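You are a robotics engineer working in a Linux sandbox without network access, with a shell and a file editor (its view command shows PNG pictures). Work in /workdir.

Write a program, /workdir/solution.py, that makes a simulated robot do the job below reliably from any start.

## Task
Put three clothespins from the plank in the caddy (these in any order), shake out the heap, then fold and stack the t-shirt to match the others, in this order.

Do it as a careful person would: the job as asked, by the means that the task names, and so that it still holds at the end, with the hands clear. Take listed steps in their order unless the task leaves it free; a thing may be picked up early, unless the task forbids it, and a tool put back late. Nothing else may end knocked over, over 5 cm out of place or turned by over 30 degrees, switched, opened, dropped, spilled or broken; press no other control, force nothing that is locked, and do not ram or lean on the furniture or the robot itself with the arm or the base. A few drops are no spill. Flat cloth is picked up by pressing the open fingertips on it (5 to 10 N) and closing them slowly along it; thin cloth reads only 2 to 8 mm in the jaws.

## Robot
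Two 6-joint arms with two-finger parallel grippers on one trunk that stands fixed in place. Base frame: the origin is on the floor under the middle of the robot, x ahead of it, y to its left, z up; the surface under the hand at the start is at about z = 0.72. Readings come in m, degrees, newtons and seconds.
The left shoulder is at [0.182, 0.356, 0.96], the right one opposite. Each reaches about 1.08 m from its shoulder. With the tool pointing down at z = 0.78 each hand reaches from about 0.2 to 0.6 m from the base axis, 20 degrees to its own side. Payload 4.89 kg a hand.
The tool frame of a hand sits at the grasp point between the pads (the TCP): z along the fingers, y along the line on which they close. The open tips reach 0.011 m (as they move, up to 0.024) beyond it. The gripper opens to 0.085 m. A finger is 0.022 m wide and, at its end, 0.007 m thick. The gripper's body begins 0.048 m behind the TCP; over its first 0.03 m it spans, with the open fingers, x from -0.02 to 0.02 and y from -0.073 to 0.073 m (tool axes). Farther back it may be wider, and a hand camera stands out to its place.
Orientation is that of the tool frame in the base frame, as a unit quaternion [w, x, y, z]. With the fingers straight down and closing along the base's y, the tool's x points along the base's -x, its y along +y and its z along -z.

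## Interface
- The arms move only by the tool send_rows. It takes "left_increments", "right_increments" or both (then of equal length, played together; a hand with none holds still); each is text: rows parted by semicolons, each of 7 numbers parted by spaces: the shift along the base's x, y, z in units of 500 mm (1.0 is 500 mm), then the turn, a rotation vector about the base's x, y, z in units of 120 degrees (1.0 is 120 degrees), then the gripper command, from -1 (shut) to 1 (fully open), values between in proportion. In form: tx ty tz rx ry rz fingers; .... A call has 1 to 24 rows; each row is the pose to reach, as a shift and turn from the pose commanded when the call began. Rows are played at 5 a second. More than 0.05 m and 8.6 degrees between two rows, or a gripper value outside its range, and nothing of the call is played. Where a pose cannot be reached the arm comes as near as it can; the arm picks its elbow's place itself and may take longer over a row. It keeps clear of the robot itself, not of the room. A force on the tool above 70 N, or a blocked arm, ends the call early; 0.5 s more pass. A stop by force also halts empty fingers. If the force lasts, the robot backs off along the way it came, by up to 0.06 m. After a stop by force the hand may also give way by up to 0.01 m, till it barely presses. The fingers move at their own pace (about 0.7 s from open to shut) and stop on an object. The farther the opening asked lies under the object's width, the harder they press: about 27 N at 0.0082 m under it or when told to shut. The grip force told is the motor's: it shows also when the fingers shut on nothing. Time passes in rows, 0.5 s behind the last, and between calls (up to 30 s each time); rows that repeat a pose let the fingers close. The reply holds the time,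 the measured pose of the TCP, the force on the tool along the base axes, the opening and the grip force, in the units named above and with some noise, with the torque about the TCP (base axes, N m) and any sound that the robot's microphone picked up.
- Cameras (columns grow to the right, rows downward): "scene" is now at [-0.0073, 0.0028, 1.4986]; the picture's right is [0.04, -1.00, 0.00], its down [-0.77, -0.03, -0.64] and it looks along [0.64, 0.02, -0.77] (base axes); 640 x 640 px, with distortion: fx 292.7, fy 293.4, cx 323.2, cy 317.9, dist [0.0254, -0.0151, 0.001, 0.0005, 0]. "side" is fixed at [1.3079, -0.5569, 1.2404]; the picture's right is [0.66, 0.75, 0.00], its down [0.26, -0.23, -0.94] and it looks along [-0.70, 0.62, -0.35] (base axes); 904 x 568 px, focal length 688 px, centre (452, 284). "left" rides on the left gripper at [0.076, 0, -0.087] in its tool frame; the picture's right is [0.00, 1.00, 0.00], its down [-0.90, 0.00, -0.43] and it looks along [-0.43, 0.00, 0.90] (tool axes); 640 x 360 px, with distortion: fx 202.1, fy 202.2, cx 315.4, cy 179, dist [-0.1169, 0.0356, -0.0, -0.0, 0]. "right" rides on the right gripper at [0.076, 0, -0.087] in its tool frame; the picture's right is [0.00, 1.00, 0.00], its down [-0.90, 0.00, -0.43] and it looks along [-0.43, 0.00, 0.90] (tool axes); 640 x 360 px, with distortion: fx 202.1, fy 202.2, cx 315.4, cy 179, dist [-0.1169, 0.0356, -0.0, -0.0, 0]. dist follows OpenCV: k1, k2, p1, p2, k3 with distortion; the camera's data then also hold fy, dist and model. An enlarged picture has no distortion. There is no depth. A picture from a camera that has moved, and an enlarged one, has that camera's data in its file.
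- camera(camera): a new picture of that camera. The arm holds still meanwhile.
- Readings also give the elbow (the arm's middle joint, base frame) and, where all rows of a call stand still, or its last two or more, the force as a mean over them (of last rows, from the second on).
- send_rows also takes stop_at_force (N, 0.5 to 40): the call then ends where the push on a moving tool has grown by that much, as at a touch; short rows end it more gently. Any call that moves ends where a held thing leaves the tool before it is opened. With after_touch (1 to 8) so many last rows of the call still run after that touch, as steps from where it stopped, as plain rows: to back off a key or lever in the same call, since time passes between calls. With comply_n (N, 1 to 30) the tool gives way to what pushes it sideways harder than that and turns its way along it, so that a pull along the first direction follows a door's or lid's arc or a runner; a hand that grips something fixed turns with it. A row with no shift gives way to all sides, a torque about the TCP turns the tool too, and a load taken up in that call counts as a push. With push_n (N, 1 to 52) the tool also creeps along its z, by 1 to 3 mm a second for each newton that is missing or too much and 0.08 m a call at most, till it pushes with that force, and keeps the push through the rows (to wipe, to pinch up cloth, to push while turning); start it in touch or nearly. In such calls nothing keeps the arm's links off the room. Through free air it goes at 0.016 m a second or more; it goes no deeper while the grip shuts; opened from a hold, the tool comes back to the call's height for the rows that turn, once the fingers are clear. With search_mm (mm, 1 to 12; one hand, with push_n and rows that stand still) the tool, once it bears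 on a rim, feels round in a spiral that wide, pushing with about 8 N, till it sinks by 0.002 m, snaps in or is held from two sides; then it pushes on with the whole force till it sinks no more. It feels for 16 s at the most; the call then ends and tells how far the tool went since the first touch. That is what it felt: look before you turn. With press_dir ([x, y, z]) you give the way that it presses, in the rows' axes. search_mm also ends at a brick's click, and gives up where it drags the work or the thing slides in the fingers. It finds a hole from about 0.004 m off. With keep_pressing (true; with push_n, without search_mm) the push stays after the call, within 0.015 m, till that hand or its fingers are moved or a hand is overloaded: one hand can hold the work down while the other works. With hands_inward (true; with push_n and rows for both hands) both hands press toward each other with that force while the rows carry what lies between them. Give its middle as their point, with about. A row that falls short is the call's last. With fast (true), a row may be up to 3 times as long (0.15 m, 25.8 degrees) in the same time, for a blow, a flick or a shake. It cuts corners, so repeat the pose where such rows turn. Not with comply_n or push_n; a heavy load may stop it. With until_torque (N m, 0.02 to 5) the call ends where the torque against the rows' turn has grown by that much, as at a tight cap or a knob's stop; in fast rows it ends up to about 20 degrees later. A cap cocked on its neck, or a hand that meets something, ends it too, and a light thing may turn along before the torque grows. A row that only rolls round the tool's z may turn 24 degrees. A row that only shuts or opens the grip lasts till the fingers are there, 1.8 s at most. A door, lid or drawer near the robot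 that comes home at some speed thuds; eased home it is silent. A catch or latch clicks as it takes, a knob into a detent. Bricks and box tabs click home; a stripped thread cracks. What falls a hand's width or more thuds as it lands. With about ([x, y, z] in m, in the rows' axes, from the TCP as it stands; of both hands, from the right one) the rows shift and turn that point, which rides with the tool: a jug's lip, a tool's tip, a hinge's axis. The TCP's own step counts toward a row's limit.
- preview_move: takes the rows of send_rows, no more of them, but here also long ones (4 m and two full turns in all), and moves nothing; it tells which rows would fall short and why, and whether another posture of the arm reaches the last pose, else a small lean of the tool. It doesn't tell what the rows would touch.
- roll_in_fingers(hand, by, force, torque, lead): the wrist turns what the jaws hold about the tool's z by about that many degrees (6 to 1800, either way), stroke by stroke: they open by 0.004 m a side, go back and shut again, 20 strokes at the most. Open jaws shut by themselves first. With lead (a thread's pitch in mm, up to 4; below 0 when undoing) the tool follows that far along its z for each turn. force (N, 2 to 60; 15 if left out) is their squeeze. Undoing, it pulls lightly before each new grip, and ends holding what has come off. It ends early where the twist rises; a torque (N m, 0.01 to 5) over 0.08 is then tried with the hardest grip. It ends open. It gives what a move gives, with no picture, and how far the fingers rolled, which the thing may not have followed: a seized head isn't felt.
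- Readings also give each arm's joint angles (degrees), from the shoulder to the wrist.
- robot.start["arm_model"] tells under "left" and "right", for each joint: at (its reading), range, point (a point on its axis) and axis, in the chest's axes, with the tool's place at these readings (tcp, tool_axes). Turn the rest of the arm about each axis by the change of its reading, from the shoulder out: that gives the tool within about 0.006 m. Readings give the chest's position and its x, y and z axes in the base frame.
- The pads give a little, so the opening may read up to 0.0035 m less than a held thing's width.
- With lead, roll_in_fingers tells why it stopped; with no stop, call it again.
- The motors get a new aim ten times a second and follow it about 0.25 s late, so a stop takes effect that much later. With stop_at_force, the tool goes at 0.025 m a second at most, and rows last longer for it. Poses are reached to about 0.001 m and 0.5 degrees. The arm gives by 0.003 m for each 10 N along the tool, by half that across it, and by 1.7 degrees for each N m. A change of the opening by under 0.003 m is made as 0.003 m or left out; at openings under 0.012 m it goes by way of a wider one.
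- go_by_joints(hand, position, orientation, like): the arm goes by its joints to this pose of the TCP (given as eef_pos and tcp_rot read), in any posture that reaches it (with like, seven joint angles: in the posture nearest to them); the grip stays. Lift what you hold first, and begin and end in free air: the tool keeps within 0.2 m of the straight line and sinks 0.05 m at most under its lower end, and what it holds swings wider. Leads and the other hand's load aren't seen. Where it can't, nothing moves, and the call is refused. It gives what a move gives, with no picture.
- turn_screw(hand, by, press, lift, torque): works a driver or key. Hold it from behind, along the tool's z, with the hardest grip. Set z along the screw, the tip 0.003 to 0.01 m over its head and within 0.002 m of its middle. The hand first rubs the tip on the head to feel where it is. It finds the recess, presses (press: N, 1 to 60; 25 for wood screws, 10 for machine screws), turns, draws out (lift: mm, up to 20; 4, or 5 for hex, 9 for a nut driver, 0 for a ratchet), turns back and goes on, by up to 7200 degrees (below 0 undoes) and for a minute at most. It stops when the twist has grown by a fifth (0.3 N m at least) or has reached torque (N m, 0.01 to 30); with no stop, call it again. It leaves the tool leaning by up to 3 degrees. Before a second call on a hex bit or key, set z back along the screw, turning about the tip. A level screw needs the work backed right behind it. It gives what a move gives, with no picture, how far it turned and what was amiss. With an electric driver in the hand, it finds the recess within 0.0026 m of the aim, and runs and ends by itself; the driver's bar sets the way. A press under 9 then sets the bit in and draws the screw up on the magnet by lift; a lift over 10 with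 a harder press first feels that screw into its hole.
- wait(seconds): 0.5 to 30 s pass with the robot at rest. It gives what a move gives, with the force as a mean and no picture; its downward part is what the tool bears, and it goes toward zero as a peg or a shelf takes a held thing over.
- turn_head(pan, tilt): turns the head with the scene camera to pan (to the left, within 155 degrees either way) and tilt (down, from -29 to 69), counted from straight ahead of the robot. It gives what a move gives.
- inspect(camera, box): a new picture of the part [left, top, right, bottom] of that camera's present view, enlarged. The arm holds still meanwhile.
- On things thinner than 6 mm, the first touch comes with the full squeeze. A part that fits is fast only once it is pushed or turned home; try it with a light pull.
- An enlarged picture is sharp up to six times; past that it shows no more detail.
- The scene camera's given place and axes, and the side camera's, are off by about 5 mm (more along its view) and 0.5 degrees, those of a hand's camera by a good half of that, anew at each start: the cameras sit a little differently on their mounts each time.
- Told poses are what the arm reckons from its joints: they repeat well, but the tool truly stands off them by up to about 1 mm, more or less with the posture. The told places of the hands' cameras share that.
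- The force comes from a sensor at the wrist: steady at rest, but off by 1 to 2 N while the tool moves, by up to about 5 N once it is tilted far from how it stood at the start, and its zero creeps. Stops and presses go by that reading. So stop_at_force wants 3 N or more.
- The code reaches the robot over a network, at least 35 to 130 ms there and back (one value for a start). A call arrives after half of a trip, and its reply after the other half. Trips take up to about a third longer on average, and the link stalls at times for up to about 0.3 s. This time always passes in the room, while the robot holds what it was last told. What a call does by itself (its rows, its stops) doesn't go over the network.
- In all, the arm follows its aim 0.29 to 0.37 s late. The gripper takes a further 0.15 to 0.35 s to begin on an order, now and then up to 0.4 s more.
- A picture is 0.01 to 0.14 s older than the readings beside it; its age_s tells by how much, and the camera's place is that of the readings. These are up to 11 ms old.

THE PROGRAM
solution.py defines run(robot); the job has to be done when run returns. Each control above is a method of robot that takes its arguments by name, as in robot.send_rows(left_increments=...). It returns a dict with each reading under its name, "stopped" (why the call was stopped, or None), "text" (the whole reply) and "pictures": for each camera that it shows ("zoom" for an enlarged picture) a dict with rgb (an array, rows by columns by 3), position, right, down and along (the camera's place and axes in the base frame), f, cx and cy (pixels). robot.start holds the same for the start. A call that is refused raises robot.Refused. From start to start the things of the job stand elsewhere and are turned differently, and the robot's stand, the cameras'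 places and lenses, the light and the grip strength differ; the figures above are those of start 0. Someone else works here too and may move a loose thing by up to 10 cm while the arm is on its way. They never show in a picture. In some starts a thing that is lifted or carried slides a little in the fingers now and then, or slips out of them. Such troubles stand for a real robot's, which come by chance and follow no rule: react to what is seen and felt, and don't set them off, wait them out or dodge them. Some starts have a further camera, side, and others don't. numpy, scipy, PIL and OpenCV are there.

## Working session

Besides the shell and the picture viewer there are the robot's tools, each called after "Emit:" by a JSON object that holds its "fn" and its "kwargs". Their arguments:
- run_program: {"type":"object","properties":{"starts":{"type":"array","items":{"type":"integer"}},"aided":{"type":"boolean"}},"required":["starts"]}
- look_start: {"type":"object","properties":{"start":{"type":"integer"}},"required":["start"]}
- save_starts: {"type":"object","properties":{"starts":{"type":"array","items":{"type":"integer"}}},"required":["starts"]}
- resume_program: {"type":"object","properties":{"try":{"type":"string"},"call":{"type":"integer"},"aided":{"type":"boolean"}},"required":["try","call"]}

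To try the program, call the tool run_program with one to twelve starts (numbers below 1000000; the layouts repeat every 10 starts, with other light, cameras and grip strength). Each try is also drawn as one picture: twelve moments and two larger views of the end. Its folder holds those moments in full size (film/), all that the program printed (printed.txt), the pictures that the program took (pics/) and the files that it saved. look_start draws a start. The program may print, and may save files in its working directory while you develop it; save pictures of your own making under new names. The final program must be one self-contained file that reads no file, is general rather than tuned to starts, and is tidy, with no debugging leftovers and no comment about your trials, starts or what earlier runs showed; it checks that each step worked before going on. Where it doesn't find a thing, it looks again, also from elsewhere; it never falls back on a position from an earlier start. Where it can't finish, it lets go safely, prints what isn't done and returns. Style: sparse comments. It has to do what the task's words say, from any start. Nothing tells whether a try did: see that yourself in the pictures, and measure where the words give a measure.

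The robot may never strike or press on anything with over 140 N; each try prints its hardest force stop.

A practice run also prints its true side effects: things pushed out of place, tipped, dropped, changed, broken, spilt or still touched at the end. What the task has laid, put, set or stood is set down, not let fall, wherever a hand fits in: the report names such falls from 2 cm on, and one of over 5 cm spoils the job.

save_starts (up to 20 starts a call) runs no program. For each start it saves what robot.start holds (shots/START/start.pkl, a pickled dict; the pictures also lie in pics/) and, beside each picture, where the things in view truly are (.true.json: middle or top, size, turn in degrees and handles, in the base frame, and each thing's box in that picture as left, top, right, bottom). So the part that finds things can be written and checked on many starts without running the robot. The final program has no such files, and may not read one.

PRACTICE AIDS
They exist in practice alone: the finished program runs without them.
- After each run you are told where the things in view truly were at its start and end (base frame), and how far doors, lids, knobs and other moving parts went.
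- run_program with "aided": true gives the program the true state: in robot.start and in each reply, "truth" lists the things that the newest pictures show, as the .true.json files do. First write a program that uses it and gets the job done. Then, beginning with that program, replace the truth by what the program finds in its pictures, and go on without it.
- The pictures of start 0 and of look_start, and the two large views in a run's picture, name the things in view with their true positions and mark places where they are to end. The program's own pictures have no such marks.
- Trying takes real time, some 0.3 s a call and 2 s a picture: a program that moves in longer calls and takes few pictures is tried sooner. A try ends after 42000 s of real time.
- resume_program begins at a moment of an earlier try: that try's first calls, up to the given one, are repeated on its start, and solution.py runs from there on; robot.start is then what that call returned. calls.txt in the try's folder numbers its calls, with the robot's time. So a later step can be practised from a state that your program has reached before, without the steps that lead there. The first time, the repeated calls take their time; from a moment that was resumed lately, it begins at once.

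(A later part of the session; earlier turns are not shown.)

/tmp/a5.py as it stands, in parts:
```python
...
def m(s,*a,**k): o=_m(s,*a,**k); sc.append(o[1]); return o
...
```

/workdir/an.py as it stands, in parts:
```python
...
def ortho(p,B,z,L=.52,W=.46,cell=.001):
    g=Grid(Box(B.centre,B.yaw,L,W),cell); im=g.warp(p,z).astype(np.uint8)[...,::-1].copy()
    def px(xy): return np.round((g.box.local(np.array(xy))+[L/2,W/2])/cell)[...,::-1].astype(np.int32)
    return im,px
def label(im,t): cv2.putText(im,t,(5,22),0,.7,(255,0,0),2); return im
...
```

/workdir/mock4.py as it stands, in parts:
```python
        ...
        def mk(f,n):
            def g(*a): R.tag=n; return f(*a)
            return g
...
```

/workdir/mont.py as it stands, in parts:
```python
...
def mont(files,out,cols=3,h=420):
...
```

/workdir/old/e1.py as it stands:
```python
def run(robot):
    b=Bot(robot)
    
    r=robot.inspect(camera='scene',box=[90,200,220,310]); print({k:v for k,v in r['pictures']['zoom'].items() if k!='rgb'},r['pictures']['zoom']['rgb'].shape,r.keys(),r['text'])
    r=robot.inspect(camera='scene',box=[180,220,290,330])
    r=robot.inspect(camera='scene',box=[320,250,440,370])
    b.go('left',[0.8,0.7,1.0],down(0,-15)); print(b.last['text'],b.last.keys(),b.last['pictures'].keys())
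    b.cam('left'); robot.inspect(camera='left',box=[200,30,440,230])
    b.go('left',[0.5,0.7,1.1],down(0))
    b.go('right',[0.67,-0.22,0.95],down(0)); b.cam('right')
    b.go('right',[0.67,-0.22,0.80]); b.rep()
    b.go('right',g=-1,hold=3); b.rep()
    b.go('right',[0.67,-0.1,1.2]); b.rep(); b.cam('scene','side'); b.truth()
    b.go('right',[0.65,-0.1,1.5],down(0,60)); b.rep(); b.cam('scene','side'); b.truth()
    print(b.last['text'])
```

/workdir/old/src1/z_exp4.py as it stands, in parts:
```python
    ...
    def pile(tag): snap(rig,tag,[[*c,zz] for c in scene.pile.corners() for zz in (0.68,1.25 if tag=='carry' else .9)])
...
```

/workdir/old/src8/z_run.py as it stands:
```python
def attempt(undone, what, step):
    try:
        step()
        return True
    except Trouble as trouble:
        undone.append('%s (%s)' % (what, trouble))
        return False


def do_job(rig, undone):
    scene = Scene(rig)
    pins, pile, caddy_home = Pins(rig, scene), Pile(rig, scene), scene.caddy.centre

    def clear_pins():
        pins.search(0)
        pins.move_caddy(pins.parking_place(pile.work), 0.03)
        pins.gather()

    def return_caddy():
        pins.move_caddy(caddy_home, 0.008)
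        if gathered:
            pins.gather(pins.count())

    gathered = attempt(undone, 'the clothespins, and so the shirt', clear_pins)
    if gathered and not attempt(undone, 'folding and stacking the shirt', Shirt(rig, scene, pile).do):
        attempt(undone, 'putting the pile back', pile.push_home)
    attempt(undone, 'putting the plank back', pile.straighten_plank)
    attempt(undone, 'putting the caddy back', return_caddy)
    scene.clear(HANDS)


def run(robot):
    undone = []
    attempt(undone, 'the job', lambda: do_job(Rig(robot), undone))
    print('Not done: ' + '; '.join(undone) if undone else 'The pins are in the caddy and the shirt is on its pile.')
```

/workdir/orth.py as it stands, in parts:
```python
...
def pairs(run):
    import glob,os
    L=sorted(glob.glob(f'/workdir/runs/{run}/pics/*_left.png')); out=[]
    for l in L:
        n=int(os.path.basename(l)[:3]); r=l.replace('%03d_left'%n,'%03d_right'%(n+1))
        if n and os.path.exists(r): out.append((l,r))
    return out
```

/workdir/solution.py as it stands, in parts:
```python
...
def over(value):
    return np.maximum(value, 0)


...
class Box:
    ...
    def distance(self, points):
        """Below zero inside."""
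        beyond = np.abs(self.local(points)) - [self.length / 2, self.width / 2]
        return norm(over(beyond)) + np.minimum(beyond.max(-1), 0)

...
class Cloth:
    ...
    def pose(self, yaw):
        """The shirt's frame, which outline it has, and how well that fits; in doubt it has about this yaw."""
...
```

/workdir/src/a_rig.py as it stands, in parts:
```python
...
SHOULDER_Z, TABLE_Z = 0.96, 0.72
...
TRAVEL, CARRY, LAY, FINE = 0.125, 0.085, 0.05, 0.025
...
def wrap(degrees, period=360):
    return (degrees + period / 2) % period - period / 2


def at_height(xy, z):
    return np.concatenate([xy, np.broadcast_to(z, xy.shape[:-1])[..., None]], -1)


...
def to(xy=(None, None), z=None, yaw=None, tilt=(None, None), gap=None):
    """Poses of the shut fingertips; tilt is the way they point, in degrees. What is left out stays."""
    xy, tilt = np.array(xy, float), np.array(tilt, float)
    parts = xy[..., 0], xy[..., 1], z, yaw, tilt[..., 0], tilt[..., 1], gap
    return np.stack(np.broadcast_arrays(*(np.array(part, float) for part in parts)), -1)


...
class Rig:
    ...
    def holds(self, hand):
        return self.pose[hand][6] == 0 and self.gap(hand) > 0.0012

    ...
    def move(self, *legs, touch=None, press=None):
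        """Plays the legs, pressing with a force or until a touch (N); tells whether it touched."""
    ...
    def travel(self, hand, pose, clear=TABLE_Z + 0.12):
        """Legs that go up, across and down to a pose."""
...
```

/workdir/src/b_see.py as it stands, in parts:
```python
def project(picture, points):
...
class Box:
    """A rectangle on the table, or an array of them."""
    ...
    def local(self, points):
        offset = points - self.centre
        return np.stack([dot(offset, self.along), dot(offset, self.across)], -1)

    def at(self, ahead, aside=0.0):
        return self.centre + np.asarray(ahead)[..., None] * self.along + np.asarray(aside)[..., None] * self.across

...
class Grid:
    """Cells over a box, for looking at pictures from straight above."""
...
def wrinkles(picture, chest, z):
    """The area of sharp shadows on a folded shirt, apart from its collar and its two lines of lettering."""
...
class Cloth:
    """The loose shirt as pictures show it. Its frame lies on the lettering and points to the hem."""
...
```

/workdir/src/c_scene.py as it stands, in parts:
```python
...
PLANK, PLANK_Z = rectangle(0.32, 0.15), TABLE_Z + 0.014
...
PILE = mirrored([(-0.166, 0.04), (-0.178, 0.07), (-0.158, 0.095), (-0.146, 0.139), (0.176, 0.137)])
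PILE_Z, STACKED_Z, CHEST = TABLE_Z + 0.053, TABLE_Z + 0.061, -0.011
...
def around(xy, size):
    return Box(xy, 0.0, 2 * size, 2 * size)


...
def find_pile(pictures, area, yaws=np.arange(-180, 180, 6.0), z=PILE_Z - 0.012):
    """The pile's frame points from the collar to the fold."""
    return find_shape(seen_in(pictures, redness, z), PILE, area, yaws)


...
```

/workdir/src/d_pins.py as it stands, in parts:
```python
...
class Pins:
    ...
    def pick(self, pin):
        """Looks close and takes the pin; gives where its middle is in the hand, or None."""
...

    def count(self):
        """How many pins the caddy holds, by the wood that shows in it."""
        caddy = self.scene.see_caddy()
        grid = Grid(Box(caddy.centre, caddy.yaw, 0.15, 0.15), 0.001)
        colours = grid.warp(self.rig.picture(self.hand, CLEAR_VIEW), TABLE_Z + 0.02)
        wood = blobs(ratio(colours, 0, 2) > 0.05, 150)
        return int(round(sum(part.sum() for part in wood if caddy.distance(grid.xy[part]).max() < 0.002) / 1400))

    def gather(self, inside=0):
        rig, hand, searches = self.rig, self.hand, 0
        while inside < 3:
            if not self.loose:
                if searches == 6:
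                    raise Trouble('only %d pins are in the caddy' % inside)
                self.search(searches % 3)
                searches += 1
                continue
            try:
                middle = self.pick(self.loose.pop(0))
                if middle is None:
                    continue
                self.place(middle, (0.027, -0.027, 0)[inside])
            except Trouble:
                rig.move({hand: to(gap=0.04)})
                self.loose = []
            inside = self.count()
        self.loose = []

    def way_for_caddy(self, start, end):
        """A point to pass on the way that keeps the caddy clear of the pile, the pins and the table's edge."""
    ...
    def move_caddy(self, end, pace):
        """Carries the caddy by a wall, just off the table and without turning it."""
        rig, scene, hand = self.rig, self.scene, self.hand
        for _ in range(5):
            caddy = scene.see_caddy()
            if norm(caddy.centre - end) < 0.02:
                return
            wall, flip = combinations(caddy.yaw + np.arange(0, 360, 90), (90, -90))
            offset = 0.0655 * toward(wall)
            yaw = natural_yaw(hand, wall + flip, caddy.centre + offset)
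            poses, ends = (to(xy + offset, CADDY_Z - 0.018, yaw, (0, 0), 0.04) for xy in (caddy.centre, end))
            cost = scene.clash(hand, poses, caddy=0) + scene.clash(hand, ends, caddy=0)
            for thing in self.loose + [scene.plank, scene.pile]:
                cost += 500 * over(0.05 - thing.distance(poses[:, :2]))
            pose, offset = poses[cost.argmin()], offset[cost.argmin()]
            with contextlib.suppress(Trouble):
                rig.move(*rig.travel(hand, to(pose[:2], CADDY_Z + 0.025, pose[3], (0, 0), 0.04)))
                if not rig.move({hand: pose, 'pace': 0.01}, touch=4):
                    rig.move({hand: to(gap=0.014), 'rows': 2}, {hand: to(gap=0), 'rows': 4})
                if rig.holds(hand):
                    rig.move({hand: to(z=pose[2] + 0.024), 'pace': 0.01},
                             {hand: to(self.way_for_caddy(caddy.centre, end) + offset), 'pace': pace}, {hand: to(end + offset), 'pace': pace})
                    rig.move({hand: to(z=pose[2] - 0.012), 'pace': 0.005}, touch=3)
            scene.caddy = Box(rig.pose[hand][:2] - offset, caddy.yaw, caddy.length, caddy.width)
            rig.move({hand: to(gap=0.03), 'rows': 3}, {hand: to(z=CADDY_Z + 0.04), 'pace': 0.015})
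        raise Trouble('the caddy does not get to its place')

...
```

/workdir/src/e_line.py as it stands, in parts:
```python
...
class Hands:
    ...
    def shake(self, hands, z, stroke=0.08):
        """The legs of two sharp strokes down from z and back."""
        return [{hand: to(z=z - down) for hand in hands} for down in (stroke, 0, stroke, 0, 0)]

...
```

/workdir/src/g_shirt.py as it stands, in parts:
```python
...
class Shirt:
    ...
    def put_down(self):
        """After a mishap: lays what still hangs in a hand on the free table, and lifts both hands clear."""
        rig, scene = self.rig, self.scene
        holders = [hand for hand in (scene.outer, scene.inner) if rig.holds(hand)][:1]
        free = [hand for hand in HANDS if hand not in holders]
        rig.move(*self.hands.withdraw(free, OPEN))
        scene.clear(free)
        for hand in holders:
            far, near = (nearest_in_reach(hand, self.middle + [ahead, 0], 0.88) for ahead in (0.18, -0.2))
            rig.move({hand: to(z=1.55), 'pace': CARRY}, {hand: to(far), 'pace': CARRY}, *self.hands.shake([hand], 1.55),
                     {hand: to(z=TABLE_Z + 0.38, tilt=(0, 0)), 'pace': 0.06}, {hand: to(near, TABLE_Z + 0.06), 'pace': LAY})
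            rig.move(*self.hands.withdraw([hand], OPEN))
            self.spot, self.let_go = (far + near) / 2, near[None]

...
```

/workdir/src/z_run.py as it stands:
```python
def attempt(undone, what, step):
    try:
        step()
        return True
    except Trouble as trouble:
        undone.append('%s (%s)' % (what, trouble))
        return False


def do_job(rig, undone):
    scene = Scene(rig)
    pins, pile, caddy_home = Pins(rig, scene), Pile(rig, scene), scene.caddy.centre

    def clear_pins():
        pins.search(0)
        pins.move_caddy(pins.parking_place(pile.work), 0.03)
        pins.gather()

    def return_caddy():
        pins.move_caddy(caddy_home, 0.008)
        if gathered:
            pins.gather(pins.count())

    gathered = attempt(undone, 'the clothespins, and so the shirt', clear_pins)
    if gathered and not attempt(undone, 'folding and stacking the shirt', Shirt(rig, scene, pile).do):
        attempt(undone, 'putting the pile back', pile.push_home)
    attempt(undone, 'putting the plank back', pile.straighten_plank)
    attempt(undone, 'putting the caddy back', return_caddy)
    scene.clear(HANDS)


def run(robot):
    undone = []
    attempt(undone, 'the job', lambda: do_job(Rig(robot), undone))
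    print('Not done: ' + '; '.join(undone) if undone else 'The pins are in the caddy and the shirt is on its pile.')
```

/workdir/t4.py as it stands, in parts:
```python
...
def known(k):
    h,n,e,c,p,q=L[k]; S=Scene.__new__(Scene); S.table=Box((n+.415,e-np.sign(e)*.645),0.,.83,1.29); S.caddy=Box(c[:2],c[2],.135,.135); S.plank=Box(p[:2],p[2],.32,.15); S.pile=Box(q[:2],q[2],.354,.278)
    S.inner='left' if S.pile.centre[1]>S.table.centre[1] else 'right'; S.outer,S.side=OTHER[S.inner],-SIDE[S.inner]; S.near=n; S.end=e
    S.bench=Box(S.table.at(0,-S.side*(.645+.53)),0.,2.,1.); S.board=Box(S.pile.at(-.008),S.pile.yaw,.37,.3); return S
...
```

```bash
cd /workdir && python - <<'E'
def sub(p,*pairs):
    s=open(p).read()
    for a,b in zip(pairs[::2],pairs[1::2]):
        assert s.count(a)==1,(p,a,s.count(a)); s=s.replace(a,b)
    open(p,'w').write(s)
sub('src/d_pins.py',"""        rig, hand, searches = self.rig, self.hand, 0
        while inside < 3:""","""        searches = 0
        while inside < 3:""",
"""            try:
                middle = self.pick(self.loose.pop(0))
""","""            pin = self.loose.pop(0)
            try:
                middle = self.pick(pin)
""",
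"""                rig.move({hand: to(gap=0.04)})
                self.loose = []
""","""                self.put_back(pin)
                self.loose = []
""",
"""    def count(self):""","""    def put_back(self, pin):
        \"\"\"After a mishap: sets the pin down where it lay, if it is still held.\"\"\"
        rig, hand = self.rig, self.hand
        if rig.holds(hand):
            rig.move(*rig.travel(hand, to(pin.centre, PLANK_Z + 0.03)))
            rig.move({hand: to(z=TABLE_Z), 'pace': 0.008}, touch=4)
        rig.move({hand: to(gap=0.04)})

    def count(self):""")
sub('src/g_shirt.py',"""            rig.move({hand: to(z=1.55), 'pace': CARRY}, {hand: to(far), 'pace': CARRY}, *self.hands.shake([hand], 1.55),
                     {hand: to(z=TABLE_Z + 0.38, tilt=(0, 0)), 'pace': 0.06}, {hand: to(near, TABLE_Z + 0.06), 'pace': LAY})
""","""            with contextlib.suppress(Trouble):
                rig.move({hand: to(z=1.55), 'pace': CARRY}, {hand: to(far), 'pace': CARRY}, *self.hands.shake([hand], 1.55),
                         {hand: to(z=TABLE_Z + 0.38, tilt=(0, 0)), 'pace': 0.06}, {hand: to(near, TABLE_Z + 0.06), 'pace': LAY})
""")
E
cat > tidy.sh <<'E'
#!/bin/bash
/workdir/mk.sh a_rig.py b_see.py c_scene.py d_pins.py e_line.py f_pile.py g_shirt.py z_run.py
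E
chmod +x tidy.sh; ./dbg.sh; python mock4.py 6 2>&1 | tail -8; ./tidy.sh; python -c "import solution"; python -m pyflakes solution.py; python -m pycodestyle --max-line-length=140 solution.py | head; wc solution.py; awk 'length>140' solution.py; grep -n "^$" -A1 solution.py | grep -c "^--"; grep -n "#" solution.py; tail -20 solution.py
```

```text
        call 150 push {'mast left': (0.07)}
        call 185 hang_up {'mast left': (0.08)}
        call 204 fold_across {'j6 right': -172}
        call 205 fold_across {'j6 right': -172, 'clear': ((0.033), 6, 1, 5)}
        call 241 push {'mast left': (0.04), 'clear': ((0.028), 6, 5, 15)}
        call 242 push {'mast left': (0.07), 'clear': ((0.026), 6, 5, 2)}
Not done: folding and stacking the shirt (the shirt lies untidily on the pile)
time 607.4000000000001 calls 395
 1644 10554 85732 solution.py
                             {hand: to(self.way_for_caddy(caddy.centre, end) + offset), 'pace': pace}, {hand: to(end + offset), 'pace': pace})
        cost += 10 * (over(scene.table.distance(xy) + 0.105) + over(0.19 - scene.bench.distance(xy)) + over(0.33 - span) + over(span - 0.88))
204
902:# Pairs of points by which the shirt is held, in its own frame.
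910:# The hands' way across the pile as they lay one side under and the chest over it: along, aside, height and roll.
1101:# Strokes in the pile's frame: the point touched, the way into the pile, how far the stroke is off that way, and whether it is on top.
        pins.move_caddy(pins.parking_place(pile.work), 0.03)
        pins.gather()

    def return_caddy():
        pins.move_caddy(caddy_home, 0.008)
        if gathered:
            pins.gather(pins.count())

    gathered = attempt(undone, 'the clothespins, and so the shirt', clear_pins)
    if gathered and not attempt(undone, 'folding and stacking the shirt', Shirt(rig, scene, pile).do):
        attempt(undone, 'putting the pile back', pile.push_home)
    attempt(undone, 'putting the plank back', pile.straighten_plank)
    attempt(undone, 'putting the caddy back', return_caddy)
    scene.clear(HANDS)


def run(robot):
    undone = []
    attempt(undone, 'the job', lambda: do_job(Rig(robot), undone))
    print('Not done: ' + '; '.join(undone) if undone else 'The pins are in the caddy and the shirt is on its pile.')
python3.13: No module named pyflakes
python3.13: No module named pycodestyle
```

```bash
cd /workdir && python - <<'E'
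def sub(p,*pairs):
    s=open(p).read()
    for a,b in zip(pairs[::2],pairs[1::2]):
        assert s.count(a)==1,(p,a,s.count(a)); s=s.replace(a,b)
    open(p,'w').write(s)
sub('src/d_pins.py',"""                    rig.move({hand: to(z=pose[2] + 0.024), 'pace': 0.01},
                             {hand: to(self.way_for_caddy(caddy.centre, end) + offset), 'pace': pace}, {hand: to(end + offset), 'pace': pace})
""","""                    way = [{hand: to(xy + offset), 'pace': pace} for xy in (self.way_for_caddy(caddy.centre, end), end)]
                    rig.move({hand: to(z=pose[2] + 0.024), 'pace': 0.01}, *way)
""","""        cost += 10 * (over(scene.table.distance(xy) + 0.105) + over(0.19 - scene.bench.distance(xy)) + over(0.33 - span) + over(span - 0.88))
""","""        cost += 10 * (over(scene.table.distance(xy) + 0.105) + over(0.19 - scene.bench.distance(xy)))
        cost += 10 * (over(0.33 - span) + over(span - 0.88))
""")
s=open('src/z_run.py').read().rstrip('\n')+'\n'; open('src/z_run.py','w').write(s)
E
./tidy.sh; python - <<'E'
import ast,collections,builtins,re
src=open('/workdir/solution.py').read(); t=ast.parse(src)
loads=collections.Counter()
for n in ast.walk(t):
    if isinstance(n,ast.Name) and isinstance(n.ctx,ast.Load): loads[n.id]+=1
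    if isinstance(n,ast.Attribute) and isinstance(n.ctx,ast.Load): loads[n.attr]+=1
for n in ast.walk(t):
    if isinstance(n,(ast.FunctionDef,ast.ClassDef)) and not loads[n.name] and n.name not in('__init__','run'): print('unused def',n.name)
    if isinstance(n,ast.Attribute) and isinstance(n.ctx,ast.Store) and not loads[n.attr]: print('unused attr',n.attr)
    if isinstance(n,ast.FunctionDef):
        L={x.id for x in ast.walk(n) if isinstance(x,ast.Name) and isinstance(x.ctx,ast.Load)}
        S={x.id for x in ast.walk(n) if isinstance(x,ast.Name) and isinstance(x.ctx,ast.Store)}|{a.arg for a in n.args.args}
        for v in S-L-{'_','self'}: print('unused local',n.name,v)
top={x.id for n in t.body if isinstance(n,ast.Assign) for x in ast.walk(n) if isinstance(x,ast.Name) and isinstance(x.ctx,ast.Store)}
print('unused const',[v for v in top if not loads[v]])
import symtable
g=set(top)|{n.name for n in t.body if isinstance(n,(ast.FunctionDef,ast.ClassDef))}|{'np','cv2','itertools','contextlib','Rotation'}|set(dir(builtins))
def walk(s):
    for y in s.get_symbols():
        if y.is_global() and y.is_referenced() and y.get_name() not in g: print('undefined',s.get_name(),y.get_name())
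    for c in s.get_children(): walk(c)
walk(symtable.symtable(src,'s','exec'))
print(re.findall(r'\n\n\n\n+',src), max(map(len,src.split('\n'))))
E
python -c "import solution"; mkdir -p old/v28 && cp -r solution.py src old/v28/
```

```text
unused const []
[] 140
```

Emit:
{"fn": "run_program", "kwargs": {"starts": [130,131,132,133,134,135,136,137,138,139,140,148]}}

```text
start 130: the program ran to its end; ended at 744 s after 302 calls; force stops 0; side effects: none; picture: runs/028_start130/film.png
truly, at the start (base frame, m): clothespin middle [0.734, 0.301, 0.728], turned -76.0 degrees; peg tub top [0.521, 0.262, 0.724], turned -140.0 degrees; clothespin middle [0.834, 0.469, 0.742], turned -104.0 degrees; clothespin middle [0.934, 0.444, 0.742], turned 33.0 degrees; orange t-shirt middle [0.668, -0.204, 0.764], its own corners (two of the hem, then the upper outer ends) [[0.751, -0.159, 0.724], [0.666, -0.226, 0.722], [0.692, -0.054, 0.732], [0.755, -0.232, 0.721]], the middle of its top edge [0.554, -0.218, 0.724], 12% lying open; caddy middle [0.521, 0.262, 0.742], turned -140.0 degrees
truly, at the end (base frame, m): clothespin middle [0.489, 0.284, 0.732], turned 40.0 degrees; peg tub top [0.508, 0.262, 0.724], turned -139.0 degrees; clothespin middle [0.529, 0.237, 0.732], turned 40.0 degrees; clothespin middle [0.506, 0.258, 0.732], turned -140.0 degrees; orange t-shirt middle [0.92, 0.705, 0.787], its own corners (two of the hem, then the upper outer ends) [[0.795, 0.616, 0.775], [0.785, 0.729, 0.775], [0.874, 0.655, 0.792], [0.876, 0.729, 0.774]], the middle of its top edge [0.757, 0.669, 0.778], 28% lying open
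Not done: folding and stacking the shirt (the shirt lies untidily on the pile)

start 131: the program ran to its end; ended at 575 s after 260 calls; force stops 0; side effects: none; picture: runs/028_start131/film.png
truly, at the start (base frame, m): clothespin middle [0.789, 0.293, 0.742], turned 89.0 degrees; peg tub top [0.489, 0.235, 0.724], turned 23.0 degrees; clothespin middle [0.968, 0.325, 0.728], turned -77.0 degrees; clothespin middle [0.875, 0.389, 0.729], turned 176.0 degrees; orange t-shirt middle [0.589, -0.317, 0.764], its own corners (two of the hem, then the upper outer ends) [[0.677, -0.282, 0.724], [0.585, -0.339, 0.722], [0.628, -0.171, 0.732], [0.673, -0.354, 0.721]], the middle of its top edge [0.474, -0.32, 0.724], 12% lying open; caddy middle [0.489, 0.235, 0.742], turned 23.0 degrees; plank middle [0.759, 0.293, 0.727], turned 89.0 degrees
truly, at the end (base frame, m): clothespin middle [0.478, 0.262, 0.732], turned 21.0 degrees; peg tub top [0.484, 0.234, 0.724], turned 23.0 degrees; clothespin middle [0.497, 0.205, 0.733], turned -158.0 degrees; clothespin middle [0.486, 0.232, 0.732], turned 23.0 degrees; orange t-shirt middle [0.859, 0.579, 0.786], its own corners (two of the hem, then the upper outer ends) [[0.744, 0.577, 0.775], [0.72, 0.65, 0.775], [0.804, 0.534, 0.784], [0.831, 0.632, 0.778]], the middle of its top edge [0.672, 0.584, 0.776], 29% lying open
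The pins are in the caddy and the shirt is on its pile.

start 132: the program ran to its end; ended at 415 s after 205 calls; force stops 0; side effects: none; picture: runs/028_start132/film.png
truly, at the start (base frame, m): clothespin middle [0.796, -0.028, 0.742], turned 90.0 degrees; peg tub top [0.593, -0.027, 0.736], turned 172.0 degrees; clothespin middle [0.953, -0.016, 0.736], turned -4.0 degrees; clothespin middle [0.693, -0.163, 0.728], turned -152.0 degrees; orange t-shirt middle [0.626, -0.714, 0.764], its own corners (two of the hem, then the upper outer ends) [[0.72, -0.718, 0.724], [0.613, -0.731, 0.722], [0.723, -0.597, 0.732], [0.686, -0.782, 0.721]], the middle of its top edge [0.521, -0.667, 0.724], 12% lying open; routing template middle [0.57, 0.61, 0.909], turned -90.0 degrees; painted trim middle [0.72, 0.61, 0.909], turned -90.0 degrees
truly, at the end (base frame, m): clothespin middle [0.575, -0.069, 0.742], turned 169.0 degrees; peg tub top [0.584, -0.038, 0.735], turned 171.0 degrees; clothespin middle [0.587, -0.009, 0.743], turned 174.0 degrees; clothespin middle [0.582, -0.04, 0.744], turned 170.0 degrees; orange t-shirt middle [0.867, 0.258, 0.785], its own corners (two of the hem, then the upper outer ends) [[0.747, 0.228, 0.779], [0.729, 0.298, 0.786], [0.792, 0.207, 0.783], [0.845, 0.316, 0.774]], the middle of its top edge [0.683, 0.218, 0.775], 29% lying open; routing template middle [0.57, 0.61, 0.909], turned -90.0 degrees
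The pins are in the caddy and the shirt is on its pile.

start 133: the program ran to its end; ended at 419 s after 183 calls; force stops 0; side effects: none; picture: runs/028_start133/film.png
truly, at the start (base frame, m): clothespin middle [0.579, -0.501, 0.742], turned 66.0 degrees; peg tub top [0.655, -0.36, 0.724], turned -108.0 degrees; clothespin middle [0.528, -0.391, 0.728], turned 105.0 degrees; clothespin middle [0.716, -0.582, 0.739], turned -31.0 degrees; orange t-shirt middle [0.785, 0.112, 0.764], its own corners (two of the hem, then the upper outer ends) [[0.697, 0.078, 0.724], [0.789, 0.134, 0.722], [0.744, -0.034, 0.732], [0.702, 0.15, 0.721]], the middle of its top edge [0.9, 0.113, 0.724], 12% lying open; plank middle [0.545, -0.52, 0.727], turned -90.0 degrees; folded orange t-shirt middle [0.508, -0.81, 0.763], turned -87.0 degrees; folded orange t-shirt middle [0.525, -0.814, 0.743], turned -89.0 degrees; caddy middle [0.655, -0.36, 0.742], turned -108.0 degrees; shirt board middle [0.516, -0.813, 0.727], turned -88.0 degrees
truly, at the end (base frame, m): clothespin middle [0.636, -0.402, 0.742], turned -20.0 degrees; peg tub top [0.65, -0.375, 0.732], turned -109.0 degrees; clothespin middle [0.655, -0.351, 0.737], turned 160.0 degrees; clothespin middle [0.643, -0.375, 0.74], turned 162.0 degrees; orange t-shirt middle [0.49, -0.81, 0.784], its own corners (two of the hem, then the upper outer ends) [[0.624, -0.775, 0.775], [0.628, -0.869, 0.777], [0.559, -0.757, 0.786], [0.543, -0.857, 0.774]], the middle of its top edge [0.68, -0.817, 0.775], 30% lying open
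The pins are in the caddy and the shirt is on its pile.

start 134: the program ran to its end; ended at 418 s after 181 calls; force stops 0; side effects: none; picture: runs/028_start134/film.png
truly, at the start (base frame, m): clothespin middle [0.657, 0.379, 0.728], turned 98.0 degrees; peg tub top [0.762, 0.198, 0.734], turned 64.0 degrees; clothespin middle [1.083, 0.337, 0.728], turned 11.0 degrees; clothespin middle [0.89, 0.293, 0.742], turned 86.0 degrees; orange t-shirt middle [0.687, -0.353, 0.764], its own corners (two of the hem, then the upper outer ends) [[0.781, -0.362, 0.724], [0.673, -0.37, 0.722], [0.789, -0.241, 0.732], [0.743, -0.424, 0.721]], the middle of its top edge [0.584, -0.302, 0.724], 12% lying open; caddy middle [0.762, 0.195, 0.753], turned 64.0 degrees; plank middle [0.86, 0.295, 0.727], turned 86.0 degrees
truly, at the end (base frame, m): clothespin middle [0.747, 0.164, 0.739], turned -23.0 degrees; peg tub top [0.759, 0.193, 0.734], turned 66.0 degrees; clothespin middle [0.763, 0.216, 0.745], turned 156.0 degrees; clothespin middle [0.755, 0.191, 0.742], turned -23.0 degrees; orange t-shirt middle [0.928, 0.571, 0.785], its own corners (two of the hem, then the upper outer ends) [[0.812, 0.586, 0.782], [0.777, 0.648, 0.775], [0.878, 0.533, 0.785], [0.896, 0.638, 0.774]], the middle of its top edge [0.734, 0.546, 0.775], 29% lying open
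The pins are in the caddy and the shirt is on its pile.

start 135: the program ran to its end; ended at 461 s after 193 calls; force stops 0; side effects: none; picture: runs/028_start135/film.png
truly, at the start (base frame, m): clothespin middle [1.087, 0.194, 0.728], turned 175.0 degrees; peg tub top [0.701, 0.302, 0.737], turned 126.0 degrees; clothespin middle [0.873, 0.238, 0.728], turned -36.0 degrees; clothespin middle [0.88, 0.38, 0.742], turned 89.0 degrees; orange t-shirt middle [0.586, -0.268, 0.764], its own corners (two of the hem, then the upper outer ends) [[0.679, -0.284, 0.724], [0.571, -0.284, 0.722], [0.697, -0.164, 0.732], [0.637, -0.344, 0.721]], the middle of its top edge [0.487, -0.209, 0.724], 12% lying open; caddy middle [0.701, 0.299, 0.755], turned 126.0 degrees; plank middle [0.85, 0.38, 0.727], turned 89.0 degrees
truly, at the end (base frame, m): clothespin middle [0.688, 0.325, 0.748], turned 34.0 degrees; peg tub top [0.706, 0.299, 0.737], turned 124.0 degrees; clothespin middle [0.721, 0.274, 0.741], turned -146.0 degrees; clothespin middle [0.699, 0.296, 0.744], turned 34.0 degrees; orange t-shirt middle [0.943, 0.615, 0.785], its own corners (two of the hem, then the upper outer ends) [[0.811, 0.602, 0.776], [0.803, 0.679, 0.775], [0.877, 0.577, 0.787], [0.926, 0.631, 0.774]], the middle of its top edge [0.759, 0.615, 0.775], 29% lying open
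The pins are in the caddy and the shirt is on its pile.

start 136: the program ran to its end; ended at 510 s after 228 calls; force stops 0; side effects: none; picture: runs/028_start136/film.png
truly, at the start (base frame, m): clothespin middle [0.311, -0.368, 0.728], turned 148.0 degrees; peg tub top [0.835, -0.808, 0.724], turned 100.0 degrees; clothespin middle [0.326, -0.452, 0.728], turned 164.0 degrees; clothespin middle [0.551, -0.615, 0.742], turned -89.0 degrees; orange t-shirt middle [0.784, 0.017, 0.764], its own corners (two of the hem, then the upper outer ends) [[0.692, 0.039, 0.724], [0.8, 0.032, 0.722], [0.668, -0.08, 0.732], [0.738, 0.095, 0.721]], the middle of its top edge [0.879, -0.048, 0.724], 12% lying open; folded orange t-shirt middle [0.474, -0.88, 0.763], turned -89.0 degrees
truly, at the end (base frame, m): clothespin middle [0.818, -0.786, 0.732], turned -173.0 degrees; peg tub top [0.823, -0.808, 0.724], turned 97.0 degrees; clothespin middle [0.817, -0.837, 0.732], turned 7.0 degrees; clothespin middle [0.819, -0.81, 0.732], turned -171.0 degrees; orange t-shirt middle [0.444, -0.877, 0.785], its own corners (two of the hem, then the upper outer ends) [[0.584, -0.867, 0.775], [0.599, -0.937, 0.775], [0.512, -0.831, 0.784], [0.471, -0.924, 0.774]], the middle of its top edge [0.62, -0.865, 0.775], 28% lying open
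The pins are in the caddy and the shirt is on its pile.

start 137: the program ran to its end; ended at 379 s after 169 calls; force stops 0; side effects: none; picture: runs/028_start137/film.png
truly, at the start (base frame, m): clothespin middle [0.631, 0.135, 0.728], turned 63.0 degrees; peg tub top [0.48, 0.06, 0.724], turned -13.0 degrees; clothespin middle [1.026, 0.162, 0.728], turned 108.0 degrees; clothespin middle [0.831, 0.126, 0.742], turned 75.0 degrees; orange t-shirt middle [0.627, -0.486, 0.764], its own corners (two of the hem, then the upper outer ends) [[0.721, -0.486, 0.724], [0.614, -0.504, 0.722], [0.719, -0.365, 0.732], [0.689, -0.552, 0.721]], the middle of its top edge [0.52, -0.443, 0.724], 12% lying open; caddy middle [0.48, 0.06, 0.742], turned -13.0 degrees; plank middle [0.819, 0.154, 0.727], turned 94.0 degrees; folded orange t-shirt middle [0.841, 0.444, 0.763], turned 95.0 degrees; folded orange t-shirt middle [0.825, 0.446, 0.743], turned 92.0 degrees
truly, at the end (base frame, m): clothespin middle [0.468, 0.025, 0.732], turned 168.0 degrees; peg tub top [0.482, 0.056, 0.724], turned -13.0 degrees; clothespin middle [0.486, 0.084, 0.732], turned -15.0 degrees; clothespin middle [0.483, 0.054, 0.732], turned 167.0 degrees; orange t-shirt middle [0.839, 0.454, 0.785], its own corners (two of the hem, then the upper outer ends) [[0.714, 0.43, 0.781], [0.682, 0.523, 0.782], [0.776, 0.402, 0.782], [0.819, 0.49, 0.774]], the middle of its top edge [0.668, 0.416, 0.775], 28% lying open
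The pins are in the caddy and the shirt is on its pile.

start 138: the program ran to its end; ended at 479 s after 216 calls; force stops 0; side effects: none; picture: runs/028_start138/film.png
truly, at the start (base frame, m): clothespin middle [1.018, 0.379, 0.729], turned -94.0 degrees; peg tub top [0.458, 0.45, 0.724], turned -15.0 degrees; clothespin middle [0.862, 0.458, 0.742], turned 105.0 degrees; clothespin middle [0.888, 0.24, 0.728], turned -157.0 degrees; orange t-shirt middle [0.693, -0.237, 0.764], its own corners (two of the hem, then the upper outer ends) [[0.788, -0.236, 0.724], [0.681, -0.256, 0.722], [0.783, -0.115, 0.732], [0.757, -0.302, 0.721]], the middle of its top edge [0.586, -0.198, 0.724], 12% lying open; caddy middle [0.458, 0.45, 0.742], turned -15.0 degrees; plank middle [0.834, 0.417, 0.727], turned 84.0 degrees
truly, at the end (base frame, m): clothespin middle [0.43, 0.451, 0.732], turned -105.0 degrees; peg tub top [0.457, 0.446, 0.724], turned -17.0 degrees; clothespin middle [0.488, 0.434, 0.732], turned -110.0 degrees; clothespin middle [0.46, 0.444, 0.733], turned -106.0 degrees; orange t-shirt middle [0.916, 0.702, 0.786], its own corners (two of the hem, then the upper outer ends) [[0.776, 0.687, 0.775], [0.766, 0.756, 0.774], [0.865, 0.665, 0.792], [0.9, 0.764, 0.774]], the middle of its top edge [0.74, 0.692, 0.777], 27% lying open
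The pins are in the caddy and the shirt is on its pile.

start 139: the program ran to its end; ended at 571 s after 240 calls; force stops 0; side effects: none; picture: runs/028_start139/film.png
truly, at the start (base frame, m): clothespin middle [0.997, 0.338, 0.728], turned -7.0 degrees; peg tub top [0.617, 0.221, 0.734], turned -69.0 degrees; clothespin middle [0.846, 0.253, 0.742], turned -74.0 degrees; clothespin middle [0.794, 0.314, 0.742], turned 83.0 degrees; orange t-shirt middle [0.596, -0.39, 0.764], its own corners (two of the hem, then the upper outer ends) [[0.691, -0.389, 0.724], [0.584, -0.409, 0.722], [0.686, -0.268, 0.732], [0.66, -0.455, 0.721]], the middle of its top edge [0.489, -0.351, 0.724], 12% lying open; caddy middle [0.617, 0.219, 0.752], turned -69.0 degrees; plank middle [0.764, 0.318, 0.727], turned 83.0 degrees
truly, at the end (base frame, m): clothespin middle [0.612, 0.236, 0.743], turned 5.0 degrees; peg tub top [0.616, 0.212, 0.733], turned -85.0 degrees; clothespin middle [0.619, 0.176, 0.737], turned 5.0 degrees; clothespin middle [0.612, 0.205, 0.74], turned 6.0 degrees; orange t-shirt middle [0.823, 0.596, 0.785], its own corners (two of the hem, then the upper outer ends) [[0.701, 0.577, 0.777], [0.661, 0.666, 0.775], [0.774, 0.558, 0.79], [0.801, 0.635, 0.781]], the middle of its top edge [0.638, 0.549, 0.775], 29% lying open
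The pins are in the caddy and the shirt is on its pile.

start 140: the program ran to its end; ended at 427 s after 190 calls; force stops 0; side effects: none; picture: runs/028_start140/film.png
truly, at the start (base frame, m): clothespin middle [0.734, 0.301, 0.728], turned -76.0 degrees; peg tub top [0.521, 0.262, 0.724], turned -140.0 degrees; clothespin middle [0.834, 0.469, 0.742], turned -104.0 degrees; clothespin middle [0.934, 0.444, 0.742], turned 33.0 degrees; orange t-shirt middle [0.668, -0.204, 0.764], its own corners (two of the hem, then the upper outer ends) [[0.751, -0.159, 0.724], [0.666, -0.226, 0.722], [0.692, -0.054, 0.732], [0.755, -0.232, 0.721]], the middle of its top edge [0.554, -0.218, 0.724], 12% lying open; caddy middle [0.521, 0.262, 0.742], turned -140.0 degrees; plank middle [0.855, 0.42, 0.727], turned 90.0 degrees
truly, at the end (base frame, m): clothespin middle [0.496, 0.277, 0.732], turned 40.0 degrees; peg tub top [0.514, 0.254, 0.724], turned -139.0 degrees; clothespin middle [0.534, 0.228, 0.732], turned 41.0 degrees; clothespin middle [0.513, 0.25, 0.732], turned -140.0 degrees; orange t-shirt middle [0.943, 0.696, 0.784], its own corners (two of the hem, then the upper outer ends) [[0.822, 0.687, 0.775], [0.772, 0.764, 0.775], [0.891, 0.639, 0.783], [0.92, 0.745, 0.774]], the middle of its top edge [0.764, 0.677, 0.776], 29% lying open
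The pins are in the caddy and the shirt is on its pile.

start 148: the program ran to its end; ended at 629 s after 278 calls; force stops 0; side effects: none; picture: runs/028_start148/film.png
truly, at the start (base frame, m): clothespin middle [1.018, 0.379, 0.729], turned -94.0 degrees; peg tub top [0.458, 0.45, 0.724], turned -15.0 degrees; clothespin middle [0.862, 0.458, 0.742], turned 105.0 degrees; clothespin middle [0.888, 0.24, 0.728], turned -157.0 degrees; orange t-shirt middle [0.693, -0.237, 0.764], its own corners (two of the hem, then the upper outer ends) [[0.788, -0.236, 0.724], [0.681, -0.256, 0.722], [0.783, -0.115, 0.732], [0.757, -0.302, 0.721]], the middle of its top edge [0.586, -0.198, 0.724], 12% lying open; caddy middle [0.458, 0.45, 0.742], turned -15.0 degrees; plank middle [0.834, 0.417, 0.727], turned 84.0 degrees
truly, at the end (base frame, m): clothespin middle [0.433, 0.448, 0.732], turned -103.0 degrees; peg tub top [0.458, 0.444, 0.724], turned -15.0 degrees; clothespin middle [0.494, 0.441, 0.732], turned -106.0 degrees; clothespin middle [0.463, 0.444, 0.733], turned 75.0 degrees; orange t-shirt middle [0.944, 0.712, 0.785], its own corners (two of the hem, then the upper outer ends) [[0.838, 0.702, 0.775], [0.786, 0.756, 0.774], [0.885, 0.659, 0.783], [0.911, 0.76, 0.774]], the middle of its top edge [0.758, 0.704, 0.775], 29% lying open
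The pins are in the caddy and the shirt is on its pile.
```

```bash
cd /workdir; ls runs/028_start131 runs/028_start131/film; ls runs/028_start131/pics | tail -30; head -30 runs/028_start131/calls.txt; cat /tmp/e1.py
```

```text
runs/028_start131:
calls.txt
film
film.png
pics
printed.txt
solution.py

runs/028_start131/film:
00_0s.png
01_29s.png
02_56s.png
03_87s.png
04_112s.png
05_143s.png
06_180s.png
07_230s.png
08_293s.png
09_389s.png
10_483s.png
11_575s.png
233_left.json
233_left.png
234_right.json
234_right.png
243_left.json
243_left.png
245_left.json
245_left.png
252_left.json
252_left.png
259_left.json
259_left.png
265_left.json
265_left.png
272_left.json
272_left.png
278_left.json
278_left.png
285_left.json
285_left.png
287_left.json
287_left.png
289_left.json
289_left.png
300_left.json
300_left.png
302_left.json
302_left.png
303_zoom.json
303_zoom.png
1 1.8 s send_rows
2 1.8 s camera
3 1.9 s camera
4 2.0 s camera
5 4.9 s send_rows
6 6.7 s send_rows
7 6.8 s camera
8 12.3 s send_rows
9 12.4 s inspect
10 13.6 s send_rows
11 13.7 s inspect
12 14.8 s send_rows
13 14.9 s inspect
14 21.0 s send_rows
15 21.1 s camera
16 23.4 s send_rows
17 25.9 s send_rows
18 28.8 s send_rows
19 33.0 s send_rows
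20 35.1 s send_rows
21 37.7 s send_rows
22 39.6 s send_rows
23 39.7 s camera
24 41.5 s send_rows
25 41.6 s inspect
26 44.0 s send_rows
27 46.0 s send_rows
28 48.4 s send_rows
29 50.6 s send_rows
30 50.7 s camera
exec(open('/workdir/an.py').read())
ims=[]
for k in sys.argv[2:]:
    run='%s_start%s'%(sys.argv[1],k); ev=events(run); home=[pbox(l) for n,l in ev if l.startswith('< see_pile')][0]
    for n,l in ev:
        if ' came ' in l: last=n
        if l.startswith('< see_pile'): fin=(last,pbox(l))
    n,B=fin; top=PILE_Z+.02
    c=Cloth(Grid(B,.002,.12),[picn(run,n)],top); q=B.local(c.points)
    print(k,'off home',home.local(B.centre),round(wrap(B.yaw-home.yaw),1),'chest',c.chest and (B.local(c.chest.centre),round(wrap(c.chest.yaw-B.yaw,180),1)),'size',np.ptp(q,axis=0),'out %.3f'%B.distance(c.points).max())
    im,px=ortho(picn(run,n),B,top); cv2.polylines(im,[px(home.at(*PILE.T))],True,(0,255,0),1); ims.append(label(im,k))
mont(ims,'v/m.jpg',5,400)
```

View /workdir/runs/028_start130/film.png

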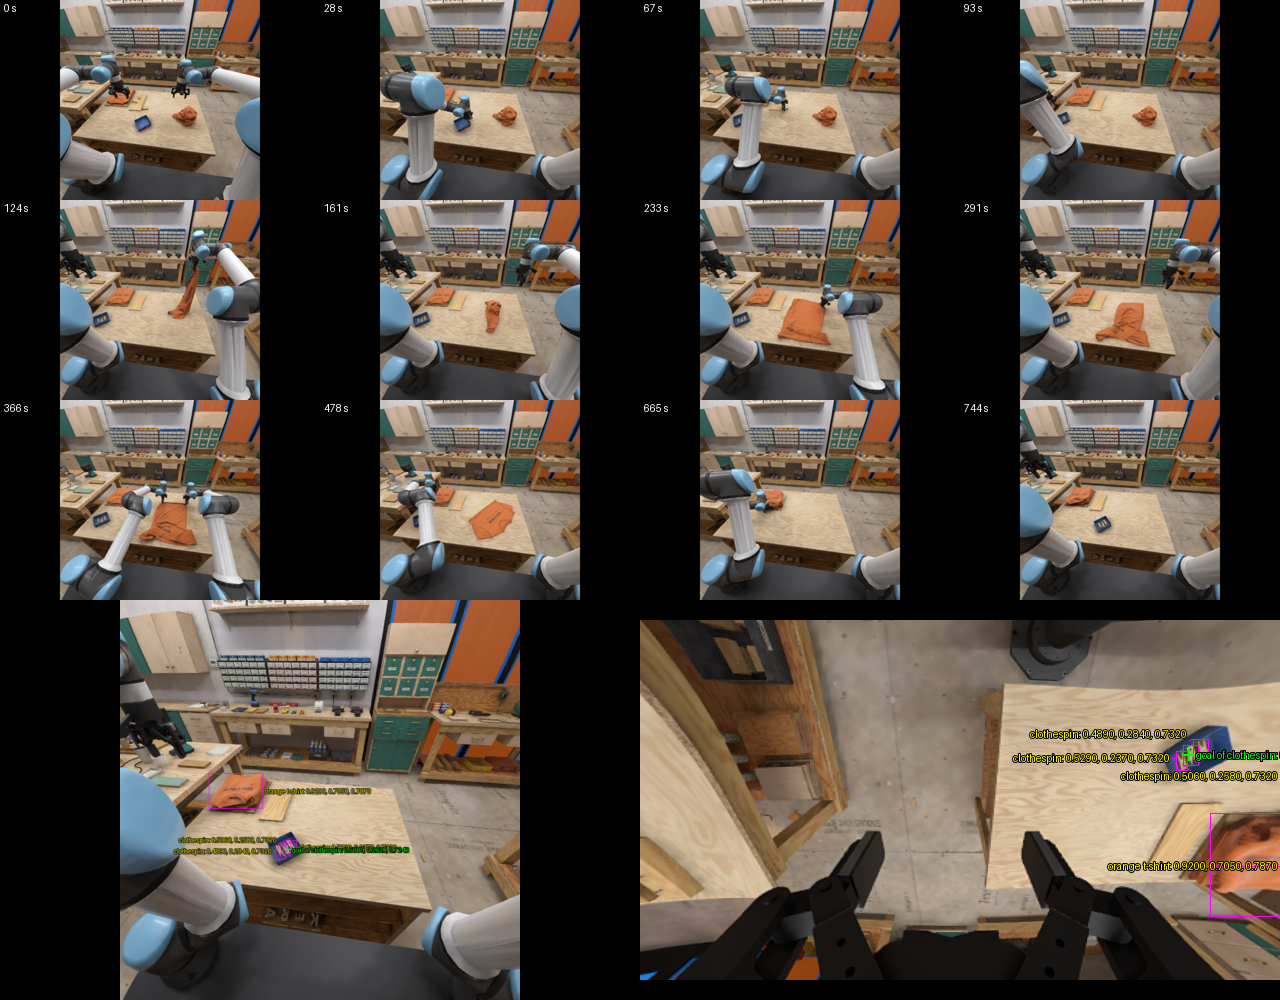

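```bash
cd /workdir && cat > /tmp/e2.py <<'E'
exec(open('/workdir/an.py').read())
ims=[]
for k in sys.argv[2:]:
    run='%s_start%s'%(sys.argv[1],k); S=known(int(k)%10); F=sorted(glob.glob('runs/%s/pics/*_%s.png'%(run,S.inner)))
    home=find_pile([pic(F[2])],around(S.pile.centre,.13),S.pile.yaw+np.arange(-36,37,6.))[0]
    for f in F[::-1]:
        p=pic(f); c=np.array(p['position']); a=np.array(p['along'])
        B,s=find_pile([p],around(home.centre,.1),home.yaw+np.arange(-36,37,6.),STACKED_Z)
        uv=project(p,at_height(B.centre,.78))
        if s>.5 and abs(uv[0]-320)<45 and c[2]>1.15: break
    top=PILE_Z+.02; g=Grid(B,.002,.12)
    c=Cloth(g,[p],top,S.table.distance(g.xy)<.06); C=Box(c.chest.centre,B.yaw+wrap(c.chest.yaw-B.yaw,180)); q=C.local(c.points)
    print(k,f[-14:],'off home',home.local(B.centre),round(wrap(B.yaw-home.yaw),1),'chest',B.local(C.centre),round(C.yaw-B.yaw,1),'size',np.ptp(q,axis=0),'wr %.1e'%wrinkles(p,C,top),flush=True)
    im,px=ortho(p,B,top); cv2.polylines(im,[px(home.at(*PILE.T))],True,(0,255,0),1); ims.append(label(im,k))
mont(ims,'v/m.jpg',4,520)
E
python /tmp/e2.py 028 130 131 132 133 134 135 136 137 138 139 140 148
```

```text
130 s/330_left.png off home [-0.019  0.012] 8.2 chest [-0.015 -0.003] -1.2 size [0.403 0.409] wr 4.0e-05
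131 s/285_left.png off home [ 0.003 -0.012] -1.5 chest [-0.01  -0.002] 0.1 size [0.364 0.282] wr 0.0e+00
132 s/216_left.png off home [-0.     0.003] 2.2 chest [-0.017 -0.009] 3.4 size [0.372 0.292] wr 0.0e+00
133 /200_right.png off home [ 0.004 -0.006] -1.5 chest [-0.023  0.007] -2.7 size [0.361 0.303] wr 0.0e+00
134 s/198_left.png off home [-0.002 -0.014] 2.2 chest [-0.016 -0.014] -1.0 size [0.379 0.28 ] wr 0.0e+00
135 s/211_left.png off home [-0.005 -0.012] 0.0 chest [-0.005 -0.006] 2.8 size [0.371 0.3  ] wr 0.0e+00
136 /251_right.png off home [ 0.013 -0.009] 1.5 chest [-0.013  0.004] -1.5 size [0.347 0.288] wr 0.0e+00
137 s/183_left.png off home [-0.013  0.006] 5.2 chest [-0.011 -0.001] 0.8 size [0.35  0.285] wr 0.0e+00
138 s/239_left.png off home [-0.016 -0.008] 1.5 chest [-0.005 -0.009] 3.5 size [0.363 0.301] wr 0.0e+00
139 s/264_left.png off home [-0.005 -0.006] 0.0 chest [-0.008 -0.009] 0.3 size [0.362 0.29 ] wr 0.0e+00
140 s/208_left.png off home [-0.008  0.003] 2.2 chest [-0.007  0.001] 0.6 size [0.376 0.284] wr 0.0e+00
148 s/306_left.png off home [ 0.005 -0.001] 0.8 chest [-0.008  0.001] 1.9 size [0.389 0.284] wr 0.0e+00
```

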